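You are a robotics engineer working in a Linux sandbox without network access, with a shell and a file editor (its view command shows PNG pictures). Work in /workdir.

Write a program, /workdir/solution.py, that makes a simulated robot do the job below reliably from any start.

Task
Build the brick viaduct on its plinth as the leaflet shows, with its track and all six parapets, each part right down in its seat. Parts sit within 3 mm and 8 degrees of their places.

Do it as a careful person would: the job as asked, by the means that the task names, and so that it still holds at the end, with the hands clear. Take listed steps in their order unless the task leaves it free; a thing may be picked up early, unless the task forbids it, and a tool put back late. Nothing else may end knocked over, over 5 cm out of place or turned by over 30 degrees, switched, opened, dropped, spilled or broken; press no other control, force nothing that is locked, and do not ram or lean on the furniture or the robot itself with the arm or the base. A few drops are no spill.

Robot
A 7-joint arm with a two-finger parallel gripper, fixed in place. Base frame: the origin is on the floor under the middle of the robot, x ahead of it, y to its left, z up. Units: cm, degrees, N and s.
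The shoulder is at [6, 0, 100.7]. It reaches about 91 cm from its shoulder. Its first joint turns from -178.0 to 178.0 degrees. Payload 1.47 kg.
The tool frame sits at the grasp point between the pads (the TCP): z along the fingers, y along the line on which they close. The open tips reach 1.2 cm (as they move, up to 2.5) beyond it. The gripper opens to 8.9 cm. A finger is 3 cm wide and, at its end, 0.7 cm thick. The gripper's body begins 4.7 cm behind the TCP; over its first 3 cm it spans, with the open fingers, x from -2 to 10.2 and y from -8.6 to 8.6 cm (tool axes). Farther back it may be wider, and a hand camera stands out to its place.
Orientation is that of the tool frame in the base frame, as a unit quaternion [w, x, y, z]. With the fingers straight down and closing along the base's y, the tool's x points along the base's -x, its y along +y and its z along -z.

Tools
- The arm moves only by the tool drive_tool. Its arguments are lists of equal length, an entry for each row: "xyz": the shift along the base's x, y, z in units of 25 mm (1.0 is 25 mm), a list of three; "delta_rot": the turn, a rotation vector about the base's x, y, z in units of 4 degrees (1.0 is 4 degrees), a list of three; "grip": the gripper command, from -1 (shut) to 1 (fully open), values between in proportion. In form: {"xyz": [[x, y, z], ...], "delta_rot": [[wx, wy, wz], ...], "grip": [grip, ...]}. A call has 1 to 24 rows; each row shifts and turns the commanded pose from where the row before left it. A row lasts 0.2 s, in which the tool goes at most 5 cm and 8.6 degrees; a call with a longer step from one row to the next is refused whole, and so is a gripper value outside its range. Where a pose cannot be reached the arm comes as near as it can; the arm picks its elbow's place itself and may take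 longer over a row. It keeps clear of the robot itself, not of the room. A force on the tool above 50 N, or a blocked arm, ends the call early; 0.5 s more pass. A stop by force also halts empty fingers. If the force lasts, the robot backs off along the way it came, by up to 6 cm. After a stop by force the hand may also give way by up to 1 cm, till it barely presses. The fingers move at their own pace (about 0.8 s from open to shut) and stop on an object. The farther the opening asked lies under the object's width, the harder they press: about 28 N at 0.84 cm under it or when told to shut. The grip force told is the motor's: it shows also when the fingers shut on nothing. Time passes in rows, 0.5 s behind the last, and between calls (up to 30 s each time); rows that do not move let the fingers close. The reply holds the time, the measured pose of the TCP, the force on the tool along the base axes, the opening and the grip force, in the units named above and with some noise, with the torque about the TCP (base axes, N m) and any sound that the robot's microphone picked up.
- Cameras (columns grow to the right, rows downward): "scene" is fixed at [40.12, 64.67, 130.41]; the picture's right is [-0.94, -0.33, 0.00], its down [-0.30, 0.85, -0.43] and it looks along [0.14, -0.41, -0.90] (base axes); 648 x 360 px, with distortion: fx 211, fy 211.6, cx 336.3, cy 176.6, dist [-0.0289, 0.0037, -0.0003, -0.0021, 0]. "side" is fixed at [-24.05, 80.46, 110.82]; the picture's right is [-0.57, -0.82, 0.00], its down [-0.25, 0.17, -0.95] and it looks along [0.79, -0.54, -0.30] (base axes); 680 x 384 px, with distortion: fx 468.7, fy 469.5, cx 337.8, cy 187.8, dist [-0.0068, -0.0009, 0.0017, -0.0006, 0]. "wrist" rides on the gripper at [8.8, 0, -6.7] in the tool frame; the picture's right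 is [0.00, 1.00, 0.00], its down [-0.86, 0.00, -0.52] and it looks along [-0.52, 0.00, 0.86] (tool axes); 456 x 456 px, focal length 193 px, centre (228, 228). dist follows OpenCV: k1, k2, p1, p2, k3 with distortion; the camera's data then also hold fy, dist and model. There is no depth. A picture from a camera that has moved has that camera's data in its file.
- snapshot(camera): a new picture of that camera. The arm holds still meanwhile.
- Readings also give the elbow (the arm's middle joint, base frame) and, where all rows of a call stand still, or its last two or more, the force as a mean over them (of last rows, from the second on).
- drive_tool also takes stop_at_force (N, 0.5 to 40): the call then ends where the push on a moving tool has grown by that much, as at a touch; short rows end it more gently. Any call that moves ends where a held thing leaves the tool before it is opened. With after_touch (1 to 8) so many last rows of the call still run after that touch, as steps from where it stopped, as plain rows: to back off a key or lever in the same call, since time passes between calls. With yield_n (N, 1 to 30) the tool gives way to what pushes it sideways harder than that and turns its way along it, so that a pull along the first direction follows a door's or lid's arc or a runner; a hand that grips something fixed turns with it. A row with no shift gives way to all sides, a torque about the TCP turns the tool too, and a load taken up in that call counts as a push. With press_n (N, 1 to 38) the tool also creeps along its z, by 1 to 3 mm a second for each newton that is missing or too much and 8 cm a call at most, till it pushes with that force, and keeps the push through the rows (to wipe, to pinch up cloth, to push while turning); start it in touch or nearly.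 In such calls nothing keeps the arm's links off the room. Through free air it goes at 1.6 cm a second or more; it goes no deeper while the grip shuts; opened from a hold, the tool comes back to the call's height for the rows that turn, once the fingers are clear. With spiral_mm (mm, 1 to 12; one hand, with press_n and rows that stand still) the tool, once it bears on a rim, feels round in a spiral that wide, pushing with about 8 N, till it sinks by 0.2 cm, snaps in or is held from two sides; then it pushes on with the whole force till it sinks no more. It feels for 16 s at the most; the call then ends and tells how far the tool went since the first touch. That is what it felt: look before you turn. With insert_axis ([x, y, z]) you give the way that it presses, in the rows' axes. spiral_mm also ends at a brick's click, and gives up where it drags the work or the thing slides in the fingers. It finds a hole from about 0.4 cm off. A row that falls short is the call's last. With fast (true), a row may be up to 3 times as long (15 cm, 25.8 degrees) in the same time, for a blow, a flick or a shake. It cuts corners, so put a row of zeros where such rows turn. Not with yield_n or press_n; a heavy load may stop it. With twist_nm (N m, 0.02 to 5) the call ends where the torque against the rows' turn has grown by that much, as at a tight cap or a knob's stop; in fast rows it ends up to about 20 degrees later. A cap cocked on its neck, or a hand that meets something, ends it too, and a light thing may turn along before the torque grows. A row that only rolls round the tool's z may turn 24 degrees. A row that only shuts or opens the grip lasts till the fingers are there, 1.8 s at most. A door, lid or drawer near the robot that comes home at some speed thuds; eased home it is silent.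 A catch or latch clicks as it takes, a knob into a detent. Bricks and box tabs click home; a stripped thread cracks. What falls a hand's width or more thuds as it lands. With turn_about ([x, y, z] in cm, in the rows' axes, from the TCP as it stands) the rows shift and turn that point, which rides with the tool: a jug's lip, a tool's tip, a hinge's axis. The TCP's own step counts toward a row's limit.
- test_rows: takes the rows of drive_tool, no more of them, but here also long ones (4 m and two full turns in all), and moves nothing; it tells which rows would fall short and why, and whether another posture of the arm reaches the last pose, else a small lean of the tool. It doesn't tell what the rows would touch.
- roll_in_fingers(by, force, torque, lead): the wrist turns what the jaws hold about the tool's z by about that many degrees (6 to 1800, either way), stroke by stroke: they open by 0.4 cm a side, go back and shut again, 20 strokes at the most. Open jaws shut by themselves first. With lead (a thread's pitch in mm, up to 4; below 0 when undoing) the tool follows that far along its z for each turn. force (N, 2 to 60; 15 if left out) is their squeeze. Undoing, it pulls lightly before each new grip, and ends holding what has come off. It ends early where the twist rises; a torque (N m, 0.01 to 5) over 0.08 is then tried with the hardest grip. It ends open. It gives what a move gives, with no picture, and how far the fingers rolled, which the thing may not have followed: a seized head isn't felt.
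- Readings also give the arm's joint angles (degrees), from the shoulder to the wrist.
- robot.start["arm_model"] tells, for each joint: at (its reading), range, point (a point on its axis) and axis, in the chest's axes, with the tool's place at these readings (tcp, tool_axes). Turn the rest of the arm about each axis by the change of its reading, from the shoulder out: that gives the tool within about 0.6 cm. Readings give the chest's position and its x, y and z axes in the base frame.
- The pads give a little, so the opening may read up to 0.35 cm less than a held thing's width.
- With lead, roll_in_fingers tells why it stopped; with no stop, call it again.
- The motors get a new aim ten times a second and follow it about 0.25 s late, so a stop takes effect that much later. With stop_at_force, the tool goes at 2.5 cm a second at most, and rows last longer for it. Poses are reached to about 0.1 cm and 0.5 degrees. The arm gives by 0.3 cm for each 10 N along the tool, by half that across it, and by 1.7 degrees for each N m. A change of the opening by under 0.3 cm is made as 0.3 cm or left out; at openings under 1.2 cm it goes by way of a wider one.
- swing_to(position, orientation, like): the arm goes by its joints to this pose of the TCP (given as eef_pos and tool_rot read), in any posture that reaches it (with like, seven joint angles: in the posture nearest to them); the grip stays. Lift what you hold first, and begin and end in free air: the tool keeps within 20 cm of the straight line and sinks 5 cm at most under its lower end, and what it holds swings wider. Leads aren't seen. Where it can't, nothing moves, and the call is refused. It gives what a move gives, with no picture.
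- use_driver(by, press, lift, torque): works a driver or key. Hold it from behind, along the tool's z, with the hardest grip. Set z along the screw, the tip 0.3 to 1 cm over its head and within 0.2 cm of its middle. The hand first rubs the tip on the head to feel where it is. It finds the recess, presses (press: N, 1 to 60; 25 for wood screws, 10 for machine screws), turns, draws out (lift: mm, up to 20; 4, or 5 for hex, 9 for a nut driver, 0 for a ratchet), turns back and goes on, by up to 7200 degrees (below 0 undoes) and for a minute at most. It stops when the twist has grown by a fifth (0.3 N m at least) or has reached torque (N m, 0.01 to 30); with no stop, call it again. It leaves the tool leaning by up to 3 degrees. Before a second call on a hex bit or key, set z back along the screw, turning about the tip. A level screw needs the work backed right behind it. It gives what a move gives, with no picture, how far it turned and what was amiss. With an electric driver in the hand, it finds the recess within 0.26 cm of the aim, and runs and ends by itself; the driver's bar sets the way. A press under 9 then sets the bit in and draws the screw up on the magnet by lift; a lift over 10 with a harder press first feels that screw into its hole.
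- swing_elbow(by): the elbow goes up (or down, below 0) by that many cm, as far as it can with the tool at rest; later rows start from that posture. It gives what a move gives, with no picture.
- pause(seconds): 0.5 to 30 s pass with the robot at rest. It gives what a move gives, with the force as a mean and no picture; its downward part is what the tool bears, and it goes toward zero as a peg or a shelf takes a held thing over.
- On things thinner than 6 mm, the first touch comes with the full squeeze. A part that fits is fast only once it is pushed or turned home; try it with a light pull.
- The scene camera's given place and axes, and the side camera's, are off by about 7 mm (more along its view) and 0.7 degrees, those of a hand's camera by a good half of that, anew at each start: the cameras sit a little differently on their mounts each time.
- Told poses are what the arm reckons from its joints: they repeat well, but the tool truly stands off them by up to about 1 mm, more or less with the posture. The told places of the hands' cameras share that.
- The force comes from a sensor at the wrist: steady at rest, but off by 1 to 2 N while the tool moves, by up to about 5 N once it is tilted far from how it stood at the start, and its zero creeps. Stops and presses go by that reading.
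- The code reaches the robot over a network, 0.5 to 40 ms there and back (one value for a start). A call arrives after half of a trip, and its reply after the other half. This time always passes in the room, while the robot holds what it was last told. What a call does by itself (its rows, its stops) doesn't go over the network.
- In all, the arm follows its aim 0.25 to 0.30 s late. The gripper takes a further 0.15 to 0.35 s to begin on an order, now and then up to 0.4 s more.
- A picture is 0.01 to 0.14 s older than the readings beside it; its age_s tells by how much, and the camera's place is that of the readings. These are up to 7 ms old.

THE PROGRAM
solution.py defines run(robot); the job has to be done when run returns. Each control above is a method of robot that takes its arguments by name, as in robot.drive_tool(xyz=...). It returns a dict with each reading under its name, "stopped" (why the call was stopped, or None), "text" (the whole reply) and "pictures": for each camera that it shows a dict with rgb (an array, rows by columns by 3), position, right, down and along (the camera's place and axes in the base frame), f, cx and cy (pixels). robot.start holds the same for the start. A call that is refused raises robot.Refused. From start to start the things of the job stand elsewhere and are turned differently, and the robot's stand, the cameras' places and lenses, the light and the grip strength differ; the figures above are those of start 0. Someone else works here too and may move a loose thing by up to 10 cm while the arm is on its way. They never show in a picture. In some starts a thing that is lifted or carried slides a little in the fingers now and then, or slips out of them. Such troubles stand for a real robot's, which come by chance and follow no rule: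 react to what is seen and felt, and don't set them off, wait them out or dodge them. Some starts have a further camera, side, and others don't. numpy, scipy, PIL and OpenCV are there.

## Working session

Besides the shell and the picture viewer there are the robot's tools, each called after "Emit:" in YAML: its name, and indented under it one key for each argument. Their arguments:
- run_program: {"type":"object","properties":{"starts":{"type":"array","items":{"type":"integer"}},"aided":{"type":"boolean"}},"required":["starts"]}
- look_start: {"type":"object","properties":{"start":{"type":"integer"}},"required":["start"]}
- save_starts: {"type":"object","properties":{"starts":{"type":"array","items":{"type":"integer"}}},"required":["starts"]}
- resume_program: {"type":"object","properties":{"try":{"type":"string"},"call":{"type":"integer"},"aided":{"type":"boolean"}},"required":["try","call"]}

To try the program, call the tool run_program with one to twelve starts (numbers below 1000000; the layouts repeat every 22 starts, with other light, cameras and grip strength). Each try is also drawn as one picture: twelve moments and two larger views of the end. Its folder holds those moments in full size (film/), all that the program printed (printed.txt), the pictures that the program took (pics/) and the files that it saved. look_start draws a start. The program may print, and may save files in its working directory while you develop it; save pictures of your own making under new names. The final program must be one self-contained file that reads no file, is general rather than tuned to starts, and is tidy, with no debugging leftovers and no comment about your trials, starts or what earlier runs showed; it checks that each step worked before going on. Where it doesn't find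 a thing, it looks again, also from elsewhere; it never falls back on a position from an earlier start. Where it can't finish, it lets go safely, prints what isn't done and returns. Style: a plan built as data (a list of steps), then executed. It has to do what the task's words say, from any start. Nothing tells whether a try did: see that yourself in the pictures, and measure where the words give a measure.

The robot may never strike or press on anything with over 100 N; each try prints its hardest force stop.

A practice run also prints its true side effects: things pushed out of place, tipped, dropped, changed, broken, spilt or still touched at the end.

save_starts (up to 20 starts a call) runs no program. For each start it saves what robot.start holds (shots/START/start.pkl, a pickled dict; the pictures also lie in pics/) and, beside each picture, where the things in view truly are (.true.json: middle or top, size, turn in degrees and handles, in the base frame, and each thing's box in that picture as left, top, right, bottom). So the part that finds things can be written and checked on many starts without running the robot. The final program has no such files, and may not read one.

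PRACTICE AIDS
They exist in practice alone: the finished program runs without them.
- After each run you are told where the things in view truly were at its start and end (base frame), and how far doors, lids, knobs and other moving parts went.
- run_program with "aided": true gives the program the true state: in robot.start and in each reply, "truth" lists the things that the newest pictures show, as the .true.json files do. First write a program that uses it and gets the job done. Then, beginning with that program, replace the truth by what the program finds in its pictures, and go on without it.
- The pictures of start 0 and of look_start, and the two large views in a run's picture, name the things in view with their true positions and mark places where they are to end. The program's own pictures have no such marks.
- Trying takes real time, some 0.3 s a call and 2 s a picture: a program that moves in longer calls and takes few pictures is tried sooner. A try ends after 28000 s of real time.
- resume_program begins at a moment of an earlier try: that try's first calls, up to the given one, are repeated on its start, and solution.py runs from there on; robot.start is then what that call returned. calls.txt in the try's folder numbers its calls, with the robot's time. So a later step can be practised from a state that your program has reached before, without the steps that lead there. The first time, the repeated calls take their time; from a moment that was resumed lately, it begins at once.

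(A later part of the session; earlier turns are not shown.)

```bash
cd /workdir; ls; wc -l src/*.py via.py; cat solution.py; cat mk.sh; cat devrun.py
```

```text
__pycache__
big.py
cal.pkl
col.pkl
dev.py
devrun.py
dg.sh
dq.sh
ed.py
exp1.py
exp2.py
exp3.py
kin.py
lay.py
m
m1.py
m2.py
m3.py
meas.py
mk.sh
mont.py
n
o1.txt
o2.txt
pics
prof
q1.py
q10.py
q11.py
q12.py
q13.py
q14.py
q15.py
q16.py
q17.py
q2.py
q3.py
q4.py
q5.py
q6.py
q7.py
q8.py
q9.py
reg.py
rr.py
runs
shots
solution.py
src
src_v1
src_v2
src_v3
src_v4
start0
t1.py
t10.py
t11.py
t12.py
t13.py
t14.py
t2.py
t3.py
t4.py
t5.py
t6.py
t7.py
t8.py
t9.py
tr.py
v
via.py
   124 src/a_geom.py
   165 src/b_kit.py
    33 src/c_hand.py
   242 src/d_view.py
   322 src/e_find.py
   246 src/f_arm.py
   149 src/g_world.py
   414 src/h_plan.py
   402 src/i_build.py
  2097 via.py
  4194 total
import sys; sys.path.insert(0,'/workdir')
import devrun,exp3
devrun.LIMITS.update(setbacks=22,sim=2600)
def run(robot): devrun.run(robot,lambda via,rec:exp3.main(via,rec,dict(abutment=.2,pier=.25,arch=.35,deck=.45,track=.6,parapet=.35)))
cat /workdir/src/[a-z]_*.py > /workdir/via.py
"""dev wrapper: records calls, prints diagnostics"""
import sys,os,pickle,time,traceback,shutil
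import numpy as np
KN={'viaduct abutment':'abutment','viaduct pier':'pier','viaduct arch':'arch','deck slab':'deck','viaduct track':'track','parapet wall':'parapet'}
LIMITS={'setbacks':7,'sim':1300}
class Cap(Exception): pass
class Rec:
    def __init__(s,r): s.r=r; s.start=r.start; s.Refused=r.Refused; s.log=[]; s.truth=[]; s.t=0; s.n=0
    def __getattr__(s,name):
        def call(**k):
            s.n+=1
            if s.t-s.start['t']>LIMITS['sim']: raise Cap()
            try: out=getattr(s.r,name)(**k)
            except s.r.Refused as e: s.log.append((name,k,str(e))); s.note('REFUSED',name,str(e)[:150]); raise
            s.t=out.get('t',s.t)
            if out.get('stopped') and 'as was asked' not in out['stopped']: s.note('STOP',out['stopped'][:150])
            if name=='snapshot': s.truth=out.get('truth') or []
            s.log.append((name,k,out)); return out
        return call
    def note(s,*a):
        with open('diag.txt','a') as f: print('%4d %4.0f'%(s.n,s.t),*a,file=f)
def hook(via,rec):
    B={}; init=via.Builder.__init__
    def ini(self,robot): init(self,robot); B['b']=self
    via.Builder.__init__=ini
    r=lambda a,n=2:np.round(a,n).tolist()
    def loc(b):
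        w=B['b'].world; l=via.invert(w.site)@b.pose
        return '%s(%.2f,%.2f,%.2f y%.0f t%.0f)'%(b.kind[:3],*via.apply(l,b.shape.middle),np.degrees(np.arctan2(l[1,0],l[0,0])),via.tilt_of(l[:3,2]))
    def err(b):
        c=[t for t in rec.truth if KN.get(t['name'])==b.kind]
        if not c: return ''
        t=min(c,key=lambda t:np.linalg.norm(t['centre']-b.middle)); d=(b.middle-t['centre'])@B['b'].world.site[:3,:3]
        return 'e%s t%s'%(str(r(d)).replace(' ',''),t['tilt']) if np.linalg.norm(d)<3 else ''
    def dbg(what,*a):
        if not isinstance(what,str): rec.note('   confirm',loc(a[0]),r(what.quality(a[0])),err(a[0])); return
        if what=='hold':
            d=via.apply(a[1].pose,a[1].shape.middle)-via.apply(a[0].pose,a[0].shape.middle); rec.note('  hold',r(d),r(via.turn_between(a[0].pose,a[1].pose),1),r(a[2]),err(a[1].at(B['b'].hand.pose@a[1].pose)))
        elif what=='sight': rec.note('  sight',r(a[1].middle-a[0].middle),r(a[2]),err(a[1]))
        elif what=='insert': rec.note('  insert',a[1],'gap',r(a[2]),'seat',r((via.invert(B['b'].world.site@a[0].place)@a[4])[:2,3]))
        elif what=='judge': rec.note('  judge',loc(a[1]),r(a[2]),r(a[3]),err(a[1]))
        elif what=='plan':
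            w=B['b'].world; rec.plans[rec.n]=dict(state(w),step=a[0].name,body=(a[1].kind,a[1].pose))
            t=a[2]
            if isinstance(t,via.Drag): rec.note('PLAN',a[0].name,loc(t.body),'drag',r(t.move@w.site[:3,:3],1)[:2],'t%.0f'%via.tilt_of(-t.tool[:3,2])); return
            a=(a[0],t.body if t else a[1]); rec.note('PLAN',a[0].name,loc(a[1]),t and '%s cost %.1f w%.1f o%.1f t%.0f>%.0f sq%d'%('seat' if t.seats else loc(a[1].at(t.goal)),t.cost,t.grasp.width,t.opening,via.tilt_of(-(a[1].pose@t.grasp.pose)[:3,2]),via.tilt_of(-(t.goal@t.grasp.pose)[:3,2]),t.grasp.square))
        else: rec.note(what,*[loc(x) if hasattr(x,'kind') and hasattr(x,'pose') else x for x in a])
    via.DEBUG=dbg; rec.plans={}; rec.reviews={}
    def state(w): return dict(site=w.site,mount=w.mount,palette=w.palette,leaflet=w.leaflet.pose,loose=[(b.kind,b.pose) for b in w.loose],seated={n:(b.kind,b.pose) for n,b in w.seated.items()})
    look=via.Hand.look; review=via.World.review
    def lk(self,mount): v=look(self,mount); v.call=rec.n; return v
    def rv(self,views,area,suspect=None):
        rec.reviews[rec.n]=dict(state(self),views=[v.call for v in views],area=area,suspect=suspect and (suspect.kind,suspect.pose))
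        t=time.process_time(); review(self,views,area,suspect)
        if self.missing(): rec.note('MISSING',self.missing())
        rec.reviews[rec.n]['after']=[(b.kind,b.pose) for b in self.loose]
    via.Hand.look=lk; via.World.review=rv
    def pr(*a):
        (B.get('n',0)<6 or 'not done' in str(a)) and print(*a); rec.note('!!',*a); B['n']=B.get('n',0)+1
        if B['n']>=LIMITS['setbacks']: raise Cap()
    via.print=pr
    return B
def run(robot,main=None):
    shutil.copy('/workdir/via.py','via_used.py'); sys.path.insert(0,os.getcwd()); import via_used as via
    rec=Rec(robot); B=hook(via,rec); t0=time.time()
    try: (main(via,rec) if main else via.run(rec))
    except Cap: print('CAP')
    except Exception: print(traceback.format_exc()[-900:]); rec.note(traceback.format_exc())
    finally:
        import cv2
        for _,_,o in rec.log:
            for p in (o.get('pictures') or {}).values() if isinstance(o,dict) else (): p['rgb']=cv2.imencode('.png',p['rgb'])[1]
        pickle.dump((robot.start,rec.log),open('rec.pkl','wb')); st=dict(robot.start); st.pop('pictures',None); pickle.dump((st,rec.plans,rec.reviews),open('states.pkl','wb'))
        print('calls',rec.n,'sim',round(rec.t),'real',round(time.time()-t0),'cpu',round(time.process_time()))
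```

```bash
cd /workdir; cat src/a_geom.py src/b_kit.py src/c_hand.py
```

```text
"""Builds the brick viaduct: finds each part, turns it upright if need be, seats it, checks it.

Lengths are in cm. A pose is a 4x4 matrix in the base frame. The "site" is the frame of the kit's
board: its origin lies on the board under the plinth's middle, x runs along the viaduct, y away
from the robot and z up. A part's frame has its origin in the middle of its foot.
"""
import contextlib
import functools
import itertools
from collections import Counter, namedtuple

import cv2
import numpy as np
from scipy.spatial.transform import Rotation

cv2.setNumThreads(1)
RANDOM = np.random.default_rng(0)

# ------------------------------------------------------------------------------------ geometry

X, Y, Z = np.eye(3)
CORNERS = np.array(list(itertools.product((0, 1), repeat=3)))


def frame(rotation=np.eye(3), position=(0, 0, 0)):
    pose = np.eye(4)
    pose[:3, :3], pose[:3, 3] = rotation, position
    return pose


def shift(*offset):
    return frame(position=np.ravel(offset))


def spin(axis, degrees=1.0):
    return frame(cv2.Rodrigues(np.radians(np.asarray(axis, float) * degrees))[0])


def invert(pose):
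    return frame(pose[:3, :3].T, -pose[:3, 3] @ pose[:3, :3])


def apply(pose, points):
    return points @ pose[:3, :3].T + pose[:3, 3]


def about(point, motion):
    """The motion, carried out about a point instead of the origin."""
    return shift(point) @ motion @ shift(-np.asarray(point))


def unit(vector):
    return vector / (np.linalg.norm(vector, axis=-1, keepdims=True) + 1e-12)


def turn_between(start, end):
    """The rotation vector, in degrees, that takes one pose's orientation to the other's."""
    return np.degrees(Rotation.from_matrix(end[:3, :3] @ start[:3, :3].T).as_rotvec())


def tilt_of(direction):
    return np.degrees(np.arccos(np.clip(direction[2], -1, 1)))


def aligning(source, target):
    """The least turn that takes one direction to another."""
    axis = np.cross(source, target)
    return spin(unit(axis), np.degrees(np.arctan2(np.linalg.norm(axis), source @ target)))


def box_corners(boxes):
    return boxes[..., :1, :] + CORNERS * (boxes[..., 1:, :] - boxes[..., :1, :])


def within(boxes, points):
    return ((points[:, None] > boxes[:, 0]) & (points[:, None] < boxes[:, 1])).all(2)


def hidden(boxes, points, eye):
    """Which of the points the boxes hide from the eye."""
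    ray = eye - points
    ray[np.abs(ray) < 1e-9] = 1e-9
    enter, leave = 0.0, 1.0
    for axis in range(3):
        low, high = ((boxes[:, side, axis, None] - points[:, axis]) / ray[:, axis] for side in (0, 1))
        enter = np.maximum(enter, np.minimum(low, high))
        leave = np.minimum(leave, np.maximum(low, high))
    return (leave > enter).any(0)


def solids(boxes, poses):
    """Boxes put at poses, as rows of middle, half sizes and the three axes."""
    poses = np.reshape(poses, (-1, 4, 4))
    rows = np.empty((len(poses), len(boxes), 5, 3))
    rows[:, :, 0] = np.einsum("pij,bj->pbi", poses[:, :3, :3], boxes.mean(1)) + poses[:, None, :3, 3]
    rows[:, :, 1] = (boxes[:, 1] - boxes[:, 0]) / 2
    rows[:, :, 2:] = poses[:, None, :3, :3].transpose(0, 1, 3, 2)
    return rows.reshape(-1, 5, 3)


def clearance(these, those, enough=3.0):
    """The least gap between two sets of solids, by separating axes; below zero they overlap."""
    def bounds(rows, margin):
        extent = np.einsum("na,nai->in", rows[:, 1], np.abs(rows[:, 2:])) + margin
        return np.ascontiguousarray([rows[:, 0].T - extent, rows[:, 0].T + extent])

    def gap_along(axes):
        gap = np.abs(axes @ (a[:, 0] - b[:, 0])[..., None])
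        for rows in (a, b):
            gap -= np.abs(axes @ rows[:, 2:].transpose(0, 2, 1)) @ rows[:, 1, :, None]
        return gap[..., 0]

    (low, high), (other_low, other_high) = bounds(these, enough)[..., None], bounds(those, 0)[:, :, None]
    i, j = np.nonzero(((low < other_high) & (high > other_low)).all(0))
    a, b = these[i], those[j]
    gaps = gap_along(np.concatenate([a[:, 2:], b[:, 2:]], 1)).max(1)
    a, b, gaps = (rows[gaps < enough] for rows in (a, b, gaps))
    if not len(gaps):
        return enough
    crossed = np.cross(a[:, 2:, None], b[:, None, 2:]).reshape(-1, 9, 3)
    skew = np.where(np.linalg.norm(crossed, axis=2) > 1e-3, gap_along(unit(crossed)), -np.inf)
    return min(enough, np.maximum(gaps, skew.max(1)).min())


# ------------------------------------------------------------------------------------- the kit

BOARD, GRAVEL, BRICK, STONE, TABLE, WOOD, GRASS = range(7)
BOARD_THICKNESS = 1.2
BOARD_X, BOARD_Y = (-43.0, 43.0), (-20.5, 11.5)
TABLE_FRONT = -25.0


def block(x, y, z, material=BRICK):
    """One box; a single number stands for a span from minus to plus that much."""
    spans = [sorted(span) if np.ndim(span) else (-span, span) for span in (x, y, z)]
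    return [(np.transpose(spans), material)]


def pair(x, y, z, material=BRICK):
    """A box and its mirror image across y = 0."""
    return block(x, y, z, material) + block(x, np.negative(y), z, material)


def holed(length, width, z, holes, material):
    """A slab with holes, each given as (x of its middle, half length, half width)."""
    blocks, start = [], -length
    for middle, half, wide in holes:
        blocks += block((start, middle - half), width, z, material)
        blocks += pair((middle - half, middle + half), (wide, width), z, material)
        start = middle + half
    return blocks + block((start, length), width, z, material)


class Shape:
    """A union of boxes, with sample points along its edges and on its skin."""

    def __init__(self, blocks, step=0.4):
        self.boxes = np.array([box for box, _ in blocks], float)
        self.materials = np.array([material for _, material in blocks])
        self.hull = np.array([self.boxes[:, 0].min(0), self.boxes[:, 1].max(0)])
        self.middle, self.size = self.hull.mean(0), self.hull[1] - self.hull[0]
        self.corners, self.face = box_corners(self.boxes).reshape(-1, 3), self.size.prod() / self.size.min()
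        self.step, self.edges = step, self._edge_samples(step)
        self.skin, self.fine_skin = self._skin_samples(600), self._skin_samples(6000)

    def material_at(self, points):
        hits = within(self.boxes, points)
        return np.where(hits.any(1), self.materials[hits.argmax(1)], -1)

    def _edge_samples(self, step):
        """Rows of point, direction and the way out of the body."""
        rows = []
        for (low, high), axis in itertools.product(self.boxes, range(3)):
            along, first, second = np.roll(np.eye(3), -axis, 0)
            count = max(1, round((high - low)[axis] / step))
            share = (np.arange(count)[:, None] + 0.5) / count * along
            points = low + (high - low) * np.vstack([share + c for c in CORNERS if not c[axis]])
            quarters = np.array([first + second, first - second, -first - second, second - first])
            around = np.array([self.material_at(points + 0.004 * q) for q in quarters]).T
            filled = (around >= 0).sum(1)
            seam = (filled == 2) & (np.where(around >= 0, around, GRASS).min(1) < around.max(1))
            out = unit((around < 0) @ quarters)
            rows.append(np.stack([points, 0 * points + along, out], 1)[(filled % 2 == 1) | seam])
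        rows = np.concatenate(rows)
        return rows[np.unique(rows[:, :2].round(2).reshape(-1, 6), axis=0, return_index=True)[1]]

    def _skin_samples(self, tries):
        """Points, normals, materials, and the area that each point stands for."""
        sizes = self.boxes[:, 1] - self.boxes[:, 0]
        areas = (sizes.prod(1, keepdims=True) / sizes).ravel()
        box, axis = np.divmod(np.searchsorted(np.cumsum(areas), (np.arange(tries) + 0.5) / tries * areas.sum()), 3)
        share = (np.arange(tries)[:, None] * (0.8191725, 0.6710436, 0.5497005) + 0.5) % 1
        side = np.arange(tries) % 2
        share[np.arange(tries), axis] = side
        points, normals = self.boxes[box, 0] + share * sizes[box], np.eye(3)[axis] * (2 * side[:, None] - 1)
        outer = self.material_at(points + 0.004 * normals) < 0
        return points[outer], normals[outer], self.materials[box][outer], 2 * areas.sum() / tries


def arch_shape(length=4.14, width=2.0, radius=3.62):
    steps = radius * np.sin(np.radians(np.linspace(0, 65, 7)))
    blocks = holed(length, width, (4.35, 4.8), [(0, 2.0, 1.18)], BRICK) + block(length, width, (steps[-1], 4.35))
    for low, high in zip(steps, steps[1:]):
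        for side in (-1, 1):
            blocks += block((side * np.sqrt(radius ** 2 - low ** 2), side * length), width, (low, high))
    shape = Shape(blocks)
    x, y, z = shape.edges[:, 0].T
    stepped = (z > 0.01) & (z < 4.0) & (np.abs(x) < length - 0.01)
    vault = [[(radius * np.cos(a), side * width, radius * np.sin(a)), (-np.sin(a), 0, np.cos(a)),
              unit(np.array([-np.cos(a), side, -np.sin(a)]))]
             for a in np.linspace(0.1, np.pi - 0.1, 26) for side in (-1, 1)]
    shape.edges = np.concatenate([shape.edges[~stepped], vault])
    return shape


SHAPES = {
    "abutment": Shape(
        block(2.0, 2.45, (0, 6.15)) + block((-2.0, 1.15), 2.45, (6.15, 10.9))
        + pair((1.15, 2.0), (2.1, 2.45), (6.15, 10.9)) + block((-2.0, 0.85), 2.45, (10.9, 11.5), STONE)
        + block((-2.0, 0.85), 1.25, (11.5, 12.0), GRAVEL) + pair((-2.0, 0.85), (0.44, 0.56), (12.0, 12.27), GRAVEL)
        + pair((-2.0, 0.85), (2.0, 2.6), (11.5, 12.88))
        + pair((-2.0, 0.85), (2.0, 2.6), (12.88, 12.9), STONE), 0.5),
    "pier": Shape(
        block(1.0, 2.45, (0, 6.15)) + pair(1.0, (2.08, 2.45), (6.15, 10.9)) + block(0.25, 2.08, (6.15, 10.9)), 0.5),
    "arch": arch_shape(),
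    "deck": Shape(
        block(1.95, 1.1, (0, 0.4), STONE) + block(4.46, 2.8, (0.4, 0.8), STONE)
        + block(4.46, 1.3, (0.8, 0.95), STONE)
        + pair(4.46, (1.3, 2.03), (0.8, 1.2), STONE) + pair(4.46, (2.57, 2.8), (0.8, 1.2), STONE)
        + pair((4.0, 4.46), (2.03, 2.57), (0.8, 1.2), STONE) + pair((-4.0, -4.46), (2.03, 2.57), (0.8, 1.2), STONE)),
    "track": Shape(block(6.73, 1.25, (0, 0.57), GRAVEL) + pair(6.73, (0.44, 0.56), (0.57, 0.8), GRAVEL)),
    "parapet": Shape(
        block(4.0, 0.25, (0, 0.4)) + block(4.39, 0.29, (0.4, 1.68)) + block(4.39, 0.29, (1.68, 1.7), STONE), 0.3),
}

SOCKETS = [(-14.5, 2.02, 2.46), (-4.5, 1.02, 2.46), (4.5, 1.02, 2.46), (14.5, 2.02, 2.46)]
LAWN = Shape(holed(17.8, 5.0, (1.4, 2.2), SOCKETS, GRASS), 0.6)
PLINTH = Shape(holed(17.8, 5.0, (1.4, 2.2), SOCKETS, GRASS) + block(18.0, 5.2, (0, 1.4)), 0.6)
RACK = Shape(holed(10.8, 0.8, (0, 0.7), [(-5.9, 4.05, 0.3), (5.9, 4.05, 0.3)], WOOD))
STAND = Shape(block(0.4, 1.8, (0, 0.7), WOOD))
BOARD_TILES = Shape([tile for xs in itertools.pairwise(np.linspace(*BOARD_X, 9))
                     for ys in itertools.pairwise(np.linspace(*BOARD_Y, 4))
                     for tile in block(xs, ys, (-0.01, 0), BOARD)], 5)
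LEAFLET = Shape(block(22, (0, 12), (0, 34)), 5)


class Body:
    """A shape at a pose."""

    def __init__(self, shape, pose, kind=None):
        self.shape, self.pose, self.kind = shape, pose, kind

    def at(self, pose):
        return Body(self.shape, pose, self.kind)

    @property
    def middle(self):
        return apply(self.pose, self.shape.middle)

    @property
    def bottom(self):
        return apply(self.pose, self.shape.corners)[:, 2].min()

    def hull(self):
        return solids(self.shape.hull[None], self.pose)

    def solids(self):
        return solids(self.shape.boxes, self.pose)

    def ways_round(self):
        """The poses in which a part looks and fits the same."""
        return [self] if self.kind == "abutment" else [self, self.at(self.pose @ spin(Z, 180))]

    def distance(self, other):
        """How far the same corner of two poses lies apart at most."""
        corners = box_corners(self.shape.hull)
        return np.linalg.norm(apply(self.pose, corners) - apply(other.pose, corners), axis=1).max()


def part(kind, pose):
    return Body(SHAPES[kind], pose, kind)


def fixtures(site):
    """What is fast to the board: the parapet racks, the track stands and the plinth."""
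    return ([Body(RACK, site @ shift(31.5, y, 0)) for y in (-9, -13, -17)]
            + [Body(STAND, site @ shift(x, -15.5, 0)) for x in (-12.5, -4.5, 4.5, 12.5)] + [Body(PLINTH, site)])


# ------------------------------------------------------------------------------------ the hand

OPEN = 8.89
CAMERA_MOUNT = frame(np.array([(0, 1, 0), (-0.8557, 0, -0.5174), (-0.5174, 0, 0.8557)]).T, (8.66, 0, -6.76))


def tip_reach(opening):
    """How far the finger tips stand beyond the TCP; the linkage swings them out as they shut."""
    return np.sqrt(5.5 ** 2 - (opening / 2 - 0.9) ** 2) - 3.0


def finger_boxes(opening, shut=None):
    """The fingers and their links, or the room they sweep between two openings."""
    shut = opening if shut is None else shut
    inner, outer, tip, root = shut / 2, opening / 2, tip_reach(shut), tip_reach(opening)
    blocks = (pair(1.5, (inner, outer + 0.78), (root - 1.0, tip))
              + pair(1.5, (inner, outer + 1.15), (root - 3.0, tip - 1.0))
              + pair(1.6, (inner, outer + 2.6), (root - 4.4, root - 3.0))
              + pair(1.8, (0, outer + 4.2), (-8.0, root - 4.4)))
    return np.array([box for box, _ in blocks])


PALM_BOXES = np.array([box for box, _ in
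                       block(2.6, 5.3, (-7.7, -4.7)) + block(3.9, 5.4, (-15, -7.7))
                       + block((0, 10.4), 1.6, (-11.5, -4.7)) + block((-5.2, 0), 2.2, (-12.7, -8.1))
                       + block(4.8, 6.5, (-30, -15))])


@functools.cache
def hand_boxes(opening, shut=None):
    return np.concatenate([finger_boxes(opening, shut), PALM_BOXES])
```

```bash
cd /workdir; cat src/d_view.py
```

```text
# ------------------------------------------------------------------------------------ pictures

def read_map(image, pixels):
    pixels = pixels.astype(np.float32)
    return cv2.remap(image, pixels[..., 0], pixels[..., 1], cv2.INTER_CUBIC, borderMode=cv2.BORDER_REPLICATE)


class View:
    """A picture with its camera, and the maps that the searches read."""

    def __init__(self, picture, camera, tool=None, opening=OPEN):
        rgb = np.ascontiguousarray(picture["rgb"])
        self.camera, self.tool = camera, tool
        self.lens = np.array([(picture["f"], 0, picture["cx"] - 0.5),
                              (0, picture.get("fy", picture["f"]), picture["cy"] - 0.5), (0, 0, 1)])
        if picture.get("dist") is not None:
            rgb = cv2.undistort(rgb, self.lens, np.asarray(picture["dist"], float))
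        self.height, self.width = rgb.shape[:2]
        smooth = cv2.GaussianBlur(rgb.astype(np.float32), (0, 0), 0.6)
        self.tone = np.sqrt(smooth + 8)
        logs = np.log(cv2.GaussianBlur(smooth, (0, 0), 0.5) + 2)
        self.chroma = (logs[..., 0] - logs[..., 1]) + 1j * (logs[..., 1] - logs[..., 2])
        self.trust = np.clip((smooth[..., 1] - 12) / 30, 0, 1)
        slope = (cv2.Sobel(self.tone, -1, 1, 0) + 1j * cv2.Sobel(self.tone, -1, 0, 1)) / 8
        grain = (slope ** 2).sum(2) / ((np.abs(slope) ** 2).sum(2) + 0.3 ** 2)
        self.grain = cv2.GaussianBlur(grain.real, (0, 0), 0.8) + 1j * cv2.GaussianBlur(grain.imag, (0, 0), 0.8)
        self.free = np.zeros(rgb.shape[:2], np.uint8)
        self.free[4:-4, 4:-4] = 1
        if tool is not None:
            self._mask_hand(opening)

    def _mask_hand(self, opening):
        boxes = finger_boxes(opening)
        boxes[:, 0, 2] = np.maximum(boxes[:, 0, 2], -6)
        for corners in box_corners(boxes):
            self.fill(self.free, apply(self.tool, corners), 0)
        self.free[int(self.lens[1, 2] + 0.7 * self.lens[1, 1]):] = 0
        self.free = cv2.erode(self.free, np.ones((5, 5)))

    @property
    def eye(self):
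        return self.camera[:3, 3]

    def projection(self):
        return self.lens @ invert(self.camera)[:3]

    def project(self, points):
        rays = apply(self.projection(), points)
        return rays[..., :2] / np.maximum(rays[..., 2:], 1e-3), rays[..., 2]

    def pixels_under(self, poses, points):
        """Rows and columns of the points at each of the poses; what is out of view lands on the rim."""
        matrices = (self.projection() @ poses).astype(np.float32)
        rays = matrices[:, :, :3] @ points.T.astype(np.float32) + matrices[:, :, 3:]
        pixels = rays[:, :2] / np.maximum(rays[:, 2:], 1e-3) + 0.5
        return pixels[:, 1].clip(0, self.height - 1).astype(int), pixels[:, 0].clip(0, self.width - 1).astype(int)

    def at(self, image, points):
        return image[self.pixels_under(np.eye(4)[None], points)][0]

    def shows(self, points):
        return self.at(self.free, points) > 0

    def fill(self, image, corners, value):
        pixels, depth = self.project(corners)
        if depth.min() > 1:
            cv2.fillConvexPoly(image, cv2.convexHull(np.int32(pixels * 8 + 0.5)), int(value), cv2.LINE_8, 3)

    def flatten(self, image, plane, size):
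        """The image as it lies on a plane, whose pose is scaled to take cells to places."""
        return cv2.warpPerspective(image, self.projection() @ plane[:, (0, 1, 3)], size,
                                   flags=cv2.INTER_LINEAR | cv2.WARP_INVERSE_MAP)

    def unhidden(self, body, points, others):
        """Which points, given in the body's frame, show in the picture."""
        world = apply(body.pose, points)
        seen = self.shows(world)
        for other in [body] + self.in_front(body, others):
            back = invert(other.pose)
            seen[seen] = ~hidden(other.shape.boxes, apply(back, world[seen]), apply(back, self.eye))
        return seen

    def in_front(self, body, others):
        """The others that may hide some of the body."""
        middle, reach = body.middle, np.linalg.norm(body.shape.size) / 2
        line, near = self.eye - middle, []
        for other in others:
            offset = other.middle - middle
            off_line = offset - line * np.clip(offset @ line / (line @ line), 0, 1)
            if np.linalg.norm(off_line) < reach + np.linalg.norm(other.shape.size) / 2:
                near.append(other)
        return near

    def edges_of(self, body, others=(), outline=False):
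        """The body's edge points that show, and the normal to each edge in the picture."""
        points, along, out = body.shape.edges.transpose(1, 0, 2)
        seen = self.unhidden(body, points + 0.02 * out, others)
        if outline:
            to_eye = unit(apply(invert(body.pose), self.eye) - points)
            seen &= np.abs((out * to_eye).sum(1)) < np.abs((np.cross(out, along) * to_eye).sum(1))
        points, along = points[seen], along[seen]
        run = self.project(apply(body.pose, points + 0.01 * along))[0] - self.project(apply(body.pose, points))[0]
        return points, unit(run)[:, ::-1] * (-1, 1), np.linalg.norm(run, axis=1) * 100

    def find_edges(self, image, pixels, normals, radius):
        """How far along each normal the nearest clear step in the image lies, and how clear it is."""
        steps = np.arange(-radius - 1, radius + 1.01, 0.5)
        lines = pixels[:, None] + steps[:, None] * normals[:, None]
        sideways = normals[:, None, ::-1] * (-1.5, 1.5)
        profile = sum(read_map(image, lines + side * sideways) for side in (-1, 0, 1)) / 3
        profile = profile.reshape(*lines.shape[:2], -1)
        slope, steps = np.linalg.norm(profile[:, 2:] - profile[:, :-2], axis=2), steps[1:-1]
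        before, here, after = slope[:, :-2], slope[:, 1:-1], slope[:, 2:]
        merit = ((here >= after) & (here > before)) * np.minimum(here, 0.8) * np.exp(-1.4 * (steps[1:-1] / radius) ** 2)
        pick = np.arange(len(pixels)), merit.argmax(1)
        before, here, after = before[pick], here[pick], after[pick]
        offset = steps[pick[1] + 1] + 0.25 * (before - after) / np.minimum(before - 2 * here + after, -1e-6)
        found = merit[pick] > 0
        return np.where(found, offset, 0), found * np.clip((here - 0.1) / 0.4, 0, 1)


def fixed_view(picture):
    return View(picture, frame(np.column_stack([picture[axis] for axis in ("right", "down", "along")]),
                               picture["position"]))


def edge_equations(view, body, others, radius, image=None):
    """Weighted normal equations' rows for a small motion of the body, in the base frame."""
    points, normals, _ = view.edges_of(body, others, outline=image is not None)
    if not len(points):
        return np.zeros((0, 3)), np.zeros((0, 3)), np.zeros(0), np.zeros(0)
    world = apply(body.pose, points)
    pixels, depth = view.project(world)
    offset, clear = view.find_edges(view.tone if image is None else image, pixels, normals, radius)
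    rows = view.projection()[:, :3]
    pull = (normals @ rows[:2] - (normals * pixels).sum(1)[:, None] * rows[2]) / depth[:, None]
    return world, pull, offset, clear


def twist(step):
    return shift(step[:3]) @ spin(np.degrees(step[3:]))


FREE = (1, 1, 1, 15, 15, 15)
LEVEL = (1, 1, 0.005, 0.05, 0.05, 15)


def fit_edges(body, views, others=(), slack=FREE, axes=np.eye(3), radii=(3, 2, 2, 1.5, 1.5)):
    """Draws the body's edges onto those in the pictures.

    slack tells how far (cm and degrees, along and about the axes) it is expected to be off.
    Returns the body and the share of its visible edges that the pictures bear out.
    """
    basis = np.kron(np.eye(2), axes)
    prior = basis @ np.diag(1 / np.r_[slack[:3], np.radians(slack[3:])] ** 2) @ basis.T
    moved, support = np.zeros(6), 0.0
    for radius in radii:
        world, pull, offset, clear = map(np.concatenate, zip(*(edge_equations(v, body, others, radius) for v in views)))
        if len(world) < 8:
            return body, 0.0
        rows = np.hstack([pull, np.cross(world - body.middle, pull)])
        step = np.zeros(6)
        for _ in range(3):
            weight = clear / (1 + ((offset - rows @ step) * 3 / radius) ** 2)
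            step = np.linalg.solve((rows.T * weight) @ rows + prior, rows.T @ (weight * offset) - prior @ moved)
        moved += step
        body = body.at(about(body.middle, twist(step)) @ body.pose)
        support = np.mean(np.minimum(2 * clear, 1) * np.exp(-((offset - rows @ step) / 0.9) ** 2))
    return body, support


def green_of(view):
    lean = view.chroma.imag - view.chroma.real
    return np.clip((lean - 0.25) / 0.25, 0, 1) * (view.chroma.real < 0.14) * view.free


def spot_plinth(views, middle, span, heights, cell):
    """The best match of a green slab flanked by blue: its site frame and the match, 0 to 1."""
    size = int(2 * span / cell)
    across = np.arange(-int(22 / cell), int(22 / cell) + 1) * cell
    colours = [np.dstack([green_of(v), (v.chroma.real + v.chroma.imag < 0.03) * v.free, v.free])
               .astype(np.float32) for v in views]
    best = (-1, None)
    for height in heights:
        plane = shift(middle[0] - span, middle[1] - span, height) @ np.diag([cell, cell, 1, 1])
        total = sum(view.flatten(image, plane, (size, size)) for view, image in zip(views, colours))
        green, blue = (total[..., i] / np.maximum(total[..., 2], 1) for i in (0, 1))
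        for yaw in np.radians(np.arange(0, 180, 3)):
            u = np.abs(across * np.cos(yaw) + across[:, None] * np.sin(yaw))
            v = np.abs(across[:, None] * np.cos(yaw) - across * np.sin(yaw))
            slab, flanks = (u < 17.8) & (v < 5), (u < 18) & (v > 6.5) & (v < 10)
            border = (u < 20.5) & (v < 8) & ~slab
            match = (cv2.filter2D(green, -1, slab / slab.sum() - border / border.sum(), borderType=0)
                     + 0.5 * cv2.filter2D(blue, -1, flanks / flanks.sum(), borderType=0)) / 1.3
            _, score, _, (column, row) = cv2.minMaxLoc(match)
            if score > best[0]:
                best = (score, shift(apply(plane, np.array([column, row, -2.2]))) @ spin(Z, np.degrees(yaw)))
    score, site = best
    return (site if site[:2, 1] @ site[:2, 3] > 0 else site @ spin(Z, 180)), score


def calibrate(site, views, height=None):
    """Fits the plinth and the camera's seat on the hand together, and corrects the views."""
    if height is not None:
        site = shift(0, 0, height - site[2, 3]) @ site
    lawns = [cv2.GaussianBlur(3 * green_of(view).astype(np.float32), (0, 0), 1) for view in views]
    prior = np.diag(1 / np.array([3, 3, 3 if height is None else 1e-4, 1e-5, 1e-5, 0.1] + [0.5] * 3 + [0.01] * 3) ** 2)
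    moved = np.zeros(12)
    for radius in (14, 10, 7, 5, 4, 3, 2, 2, 1.5, 1.5):
        parts = []
        for view, lawn in zip(views, lawns):
            rough = radius > 3
            world, pull, offset, clear = edge_equations(
                view, Body(LAWN if rough else PLINTH, site), (), radius, lawn if rough else None)
            turn = view.camera[:3, :3]
            parts.append((np.hstack([pull, np.cross(world - site[:3, 3], pull),
                                     -pull @ turn, -np.cross(world - view.eye, pull) @ turn]), offset, clear))
        rows, offset, clear = map(np.concatenate, zip(*parts))
        step = np.zeros(12)
        for _ in range(4):
            weight = clear / (1 + ((offset - rows @ step) * 3 / radius) ** 2)
            step = np.linalg.solve((rows.T * weight) @ rows + prior, rows.T @ (weight * offset) - prior @ moved)
        moved += step
        site = about(site[:3, 3], twist(step[:6])) @ site
        for view in views:
            view.camera = view.camera @ twist(step[6:])
    support = np.mean(np.minimum(2 * clear, 1) * np.exp(-((offset - rows @ step) / 0.9) ** 2))
    return site, invert(views[0].tool) @ views[0].camera, support


def pose_of(reading):
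    w, x, y, z = reading["tool_rot"]
    return frame(Rotation.from_quat([x, y, z, w]).as_matrix(), reading["eef_pos"])


def wrist_view(picture, reading, mount):
    """The picture's own axes give the tool's turn more finely than the reading does."""
    axes = np.column_stack([picture[axis] for axis in ("right", "down", "along")])
    tool = frame(Rotation.from_matrix(axes @ CAMERA_MOUNT[:3, :3].T).as_matrix(), reading["eef_pos"])
    return View(picture, tool @ mount, tool, reading["width"])
```

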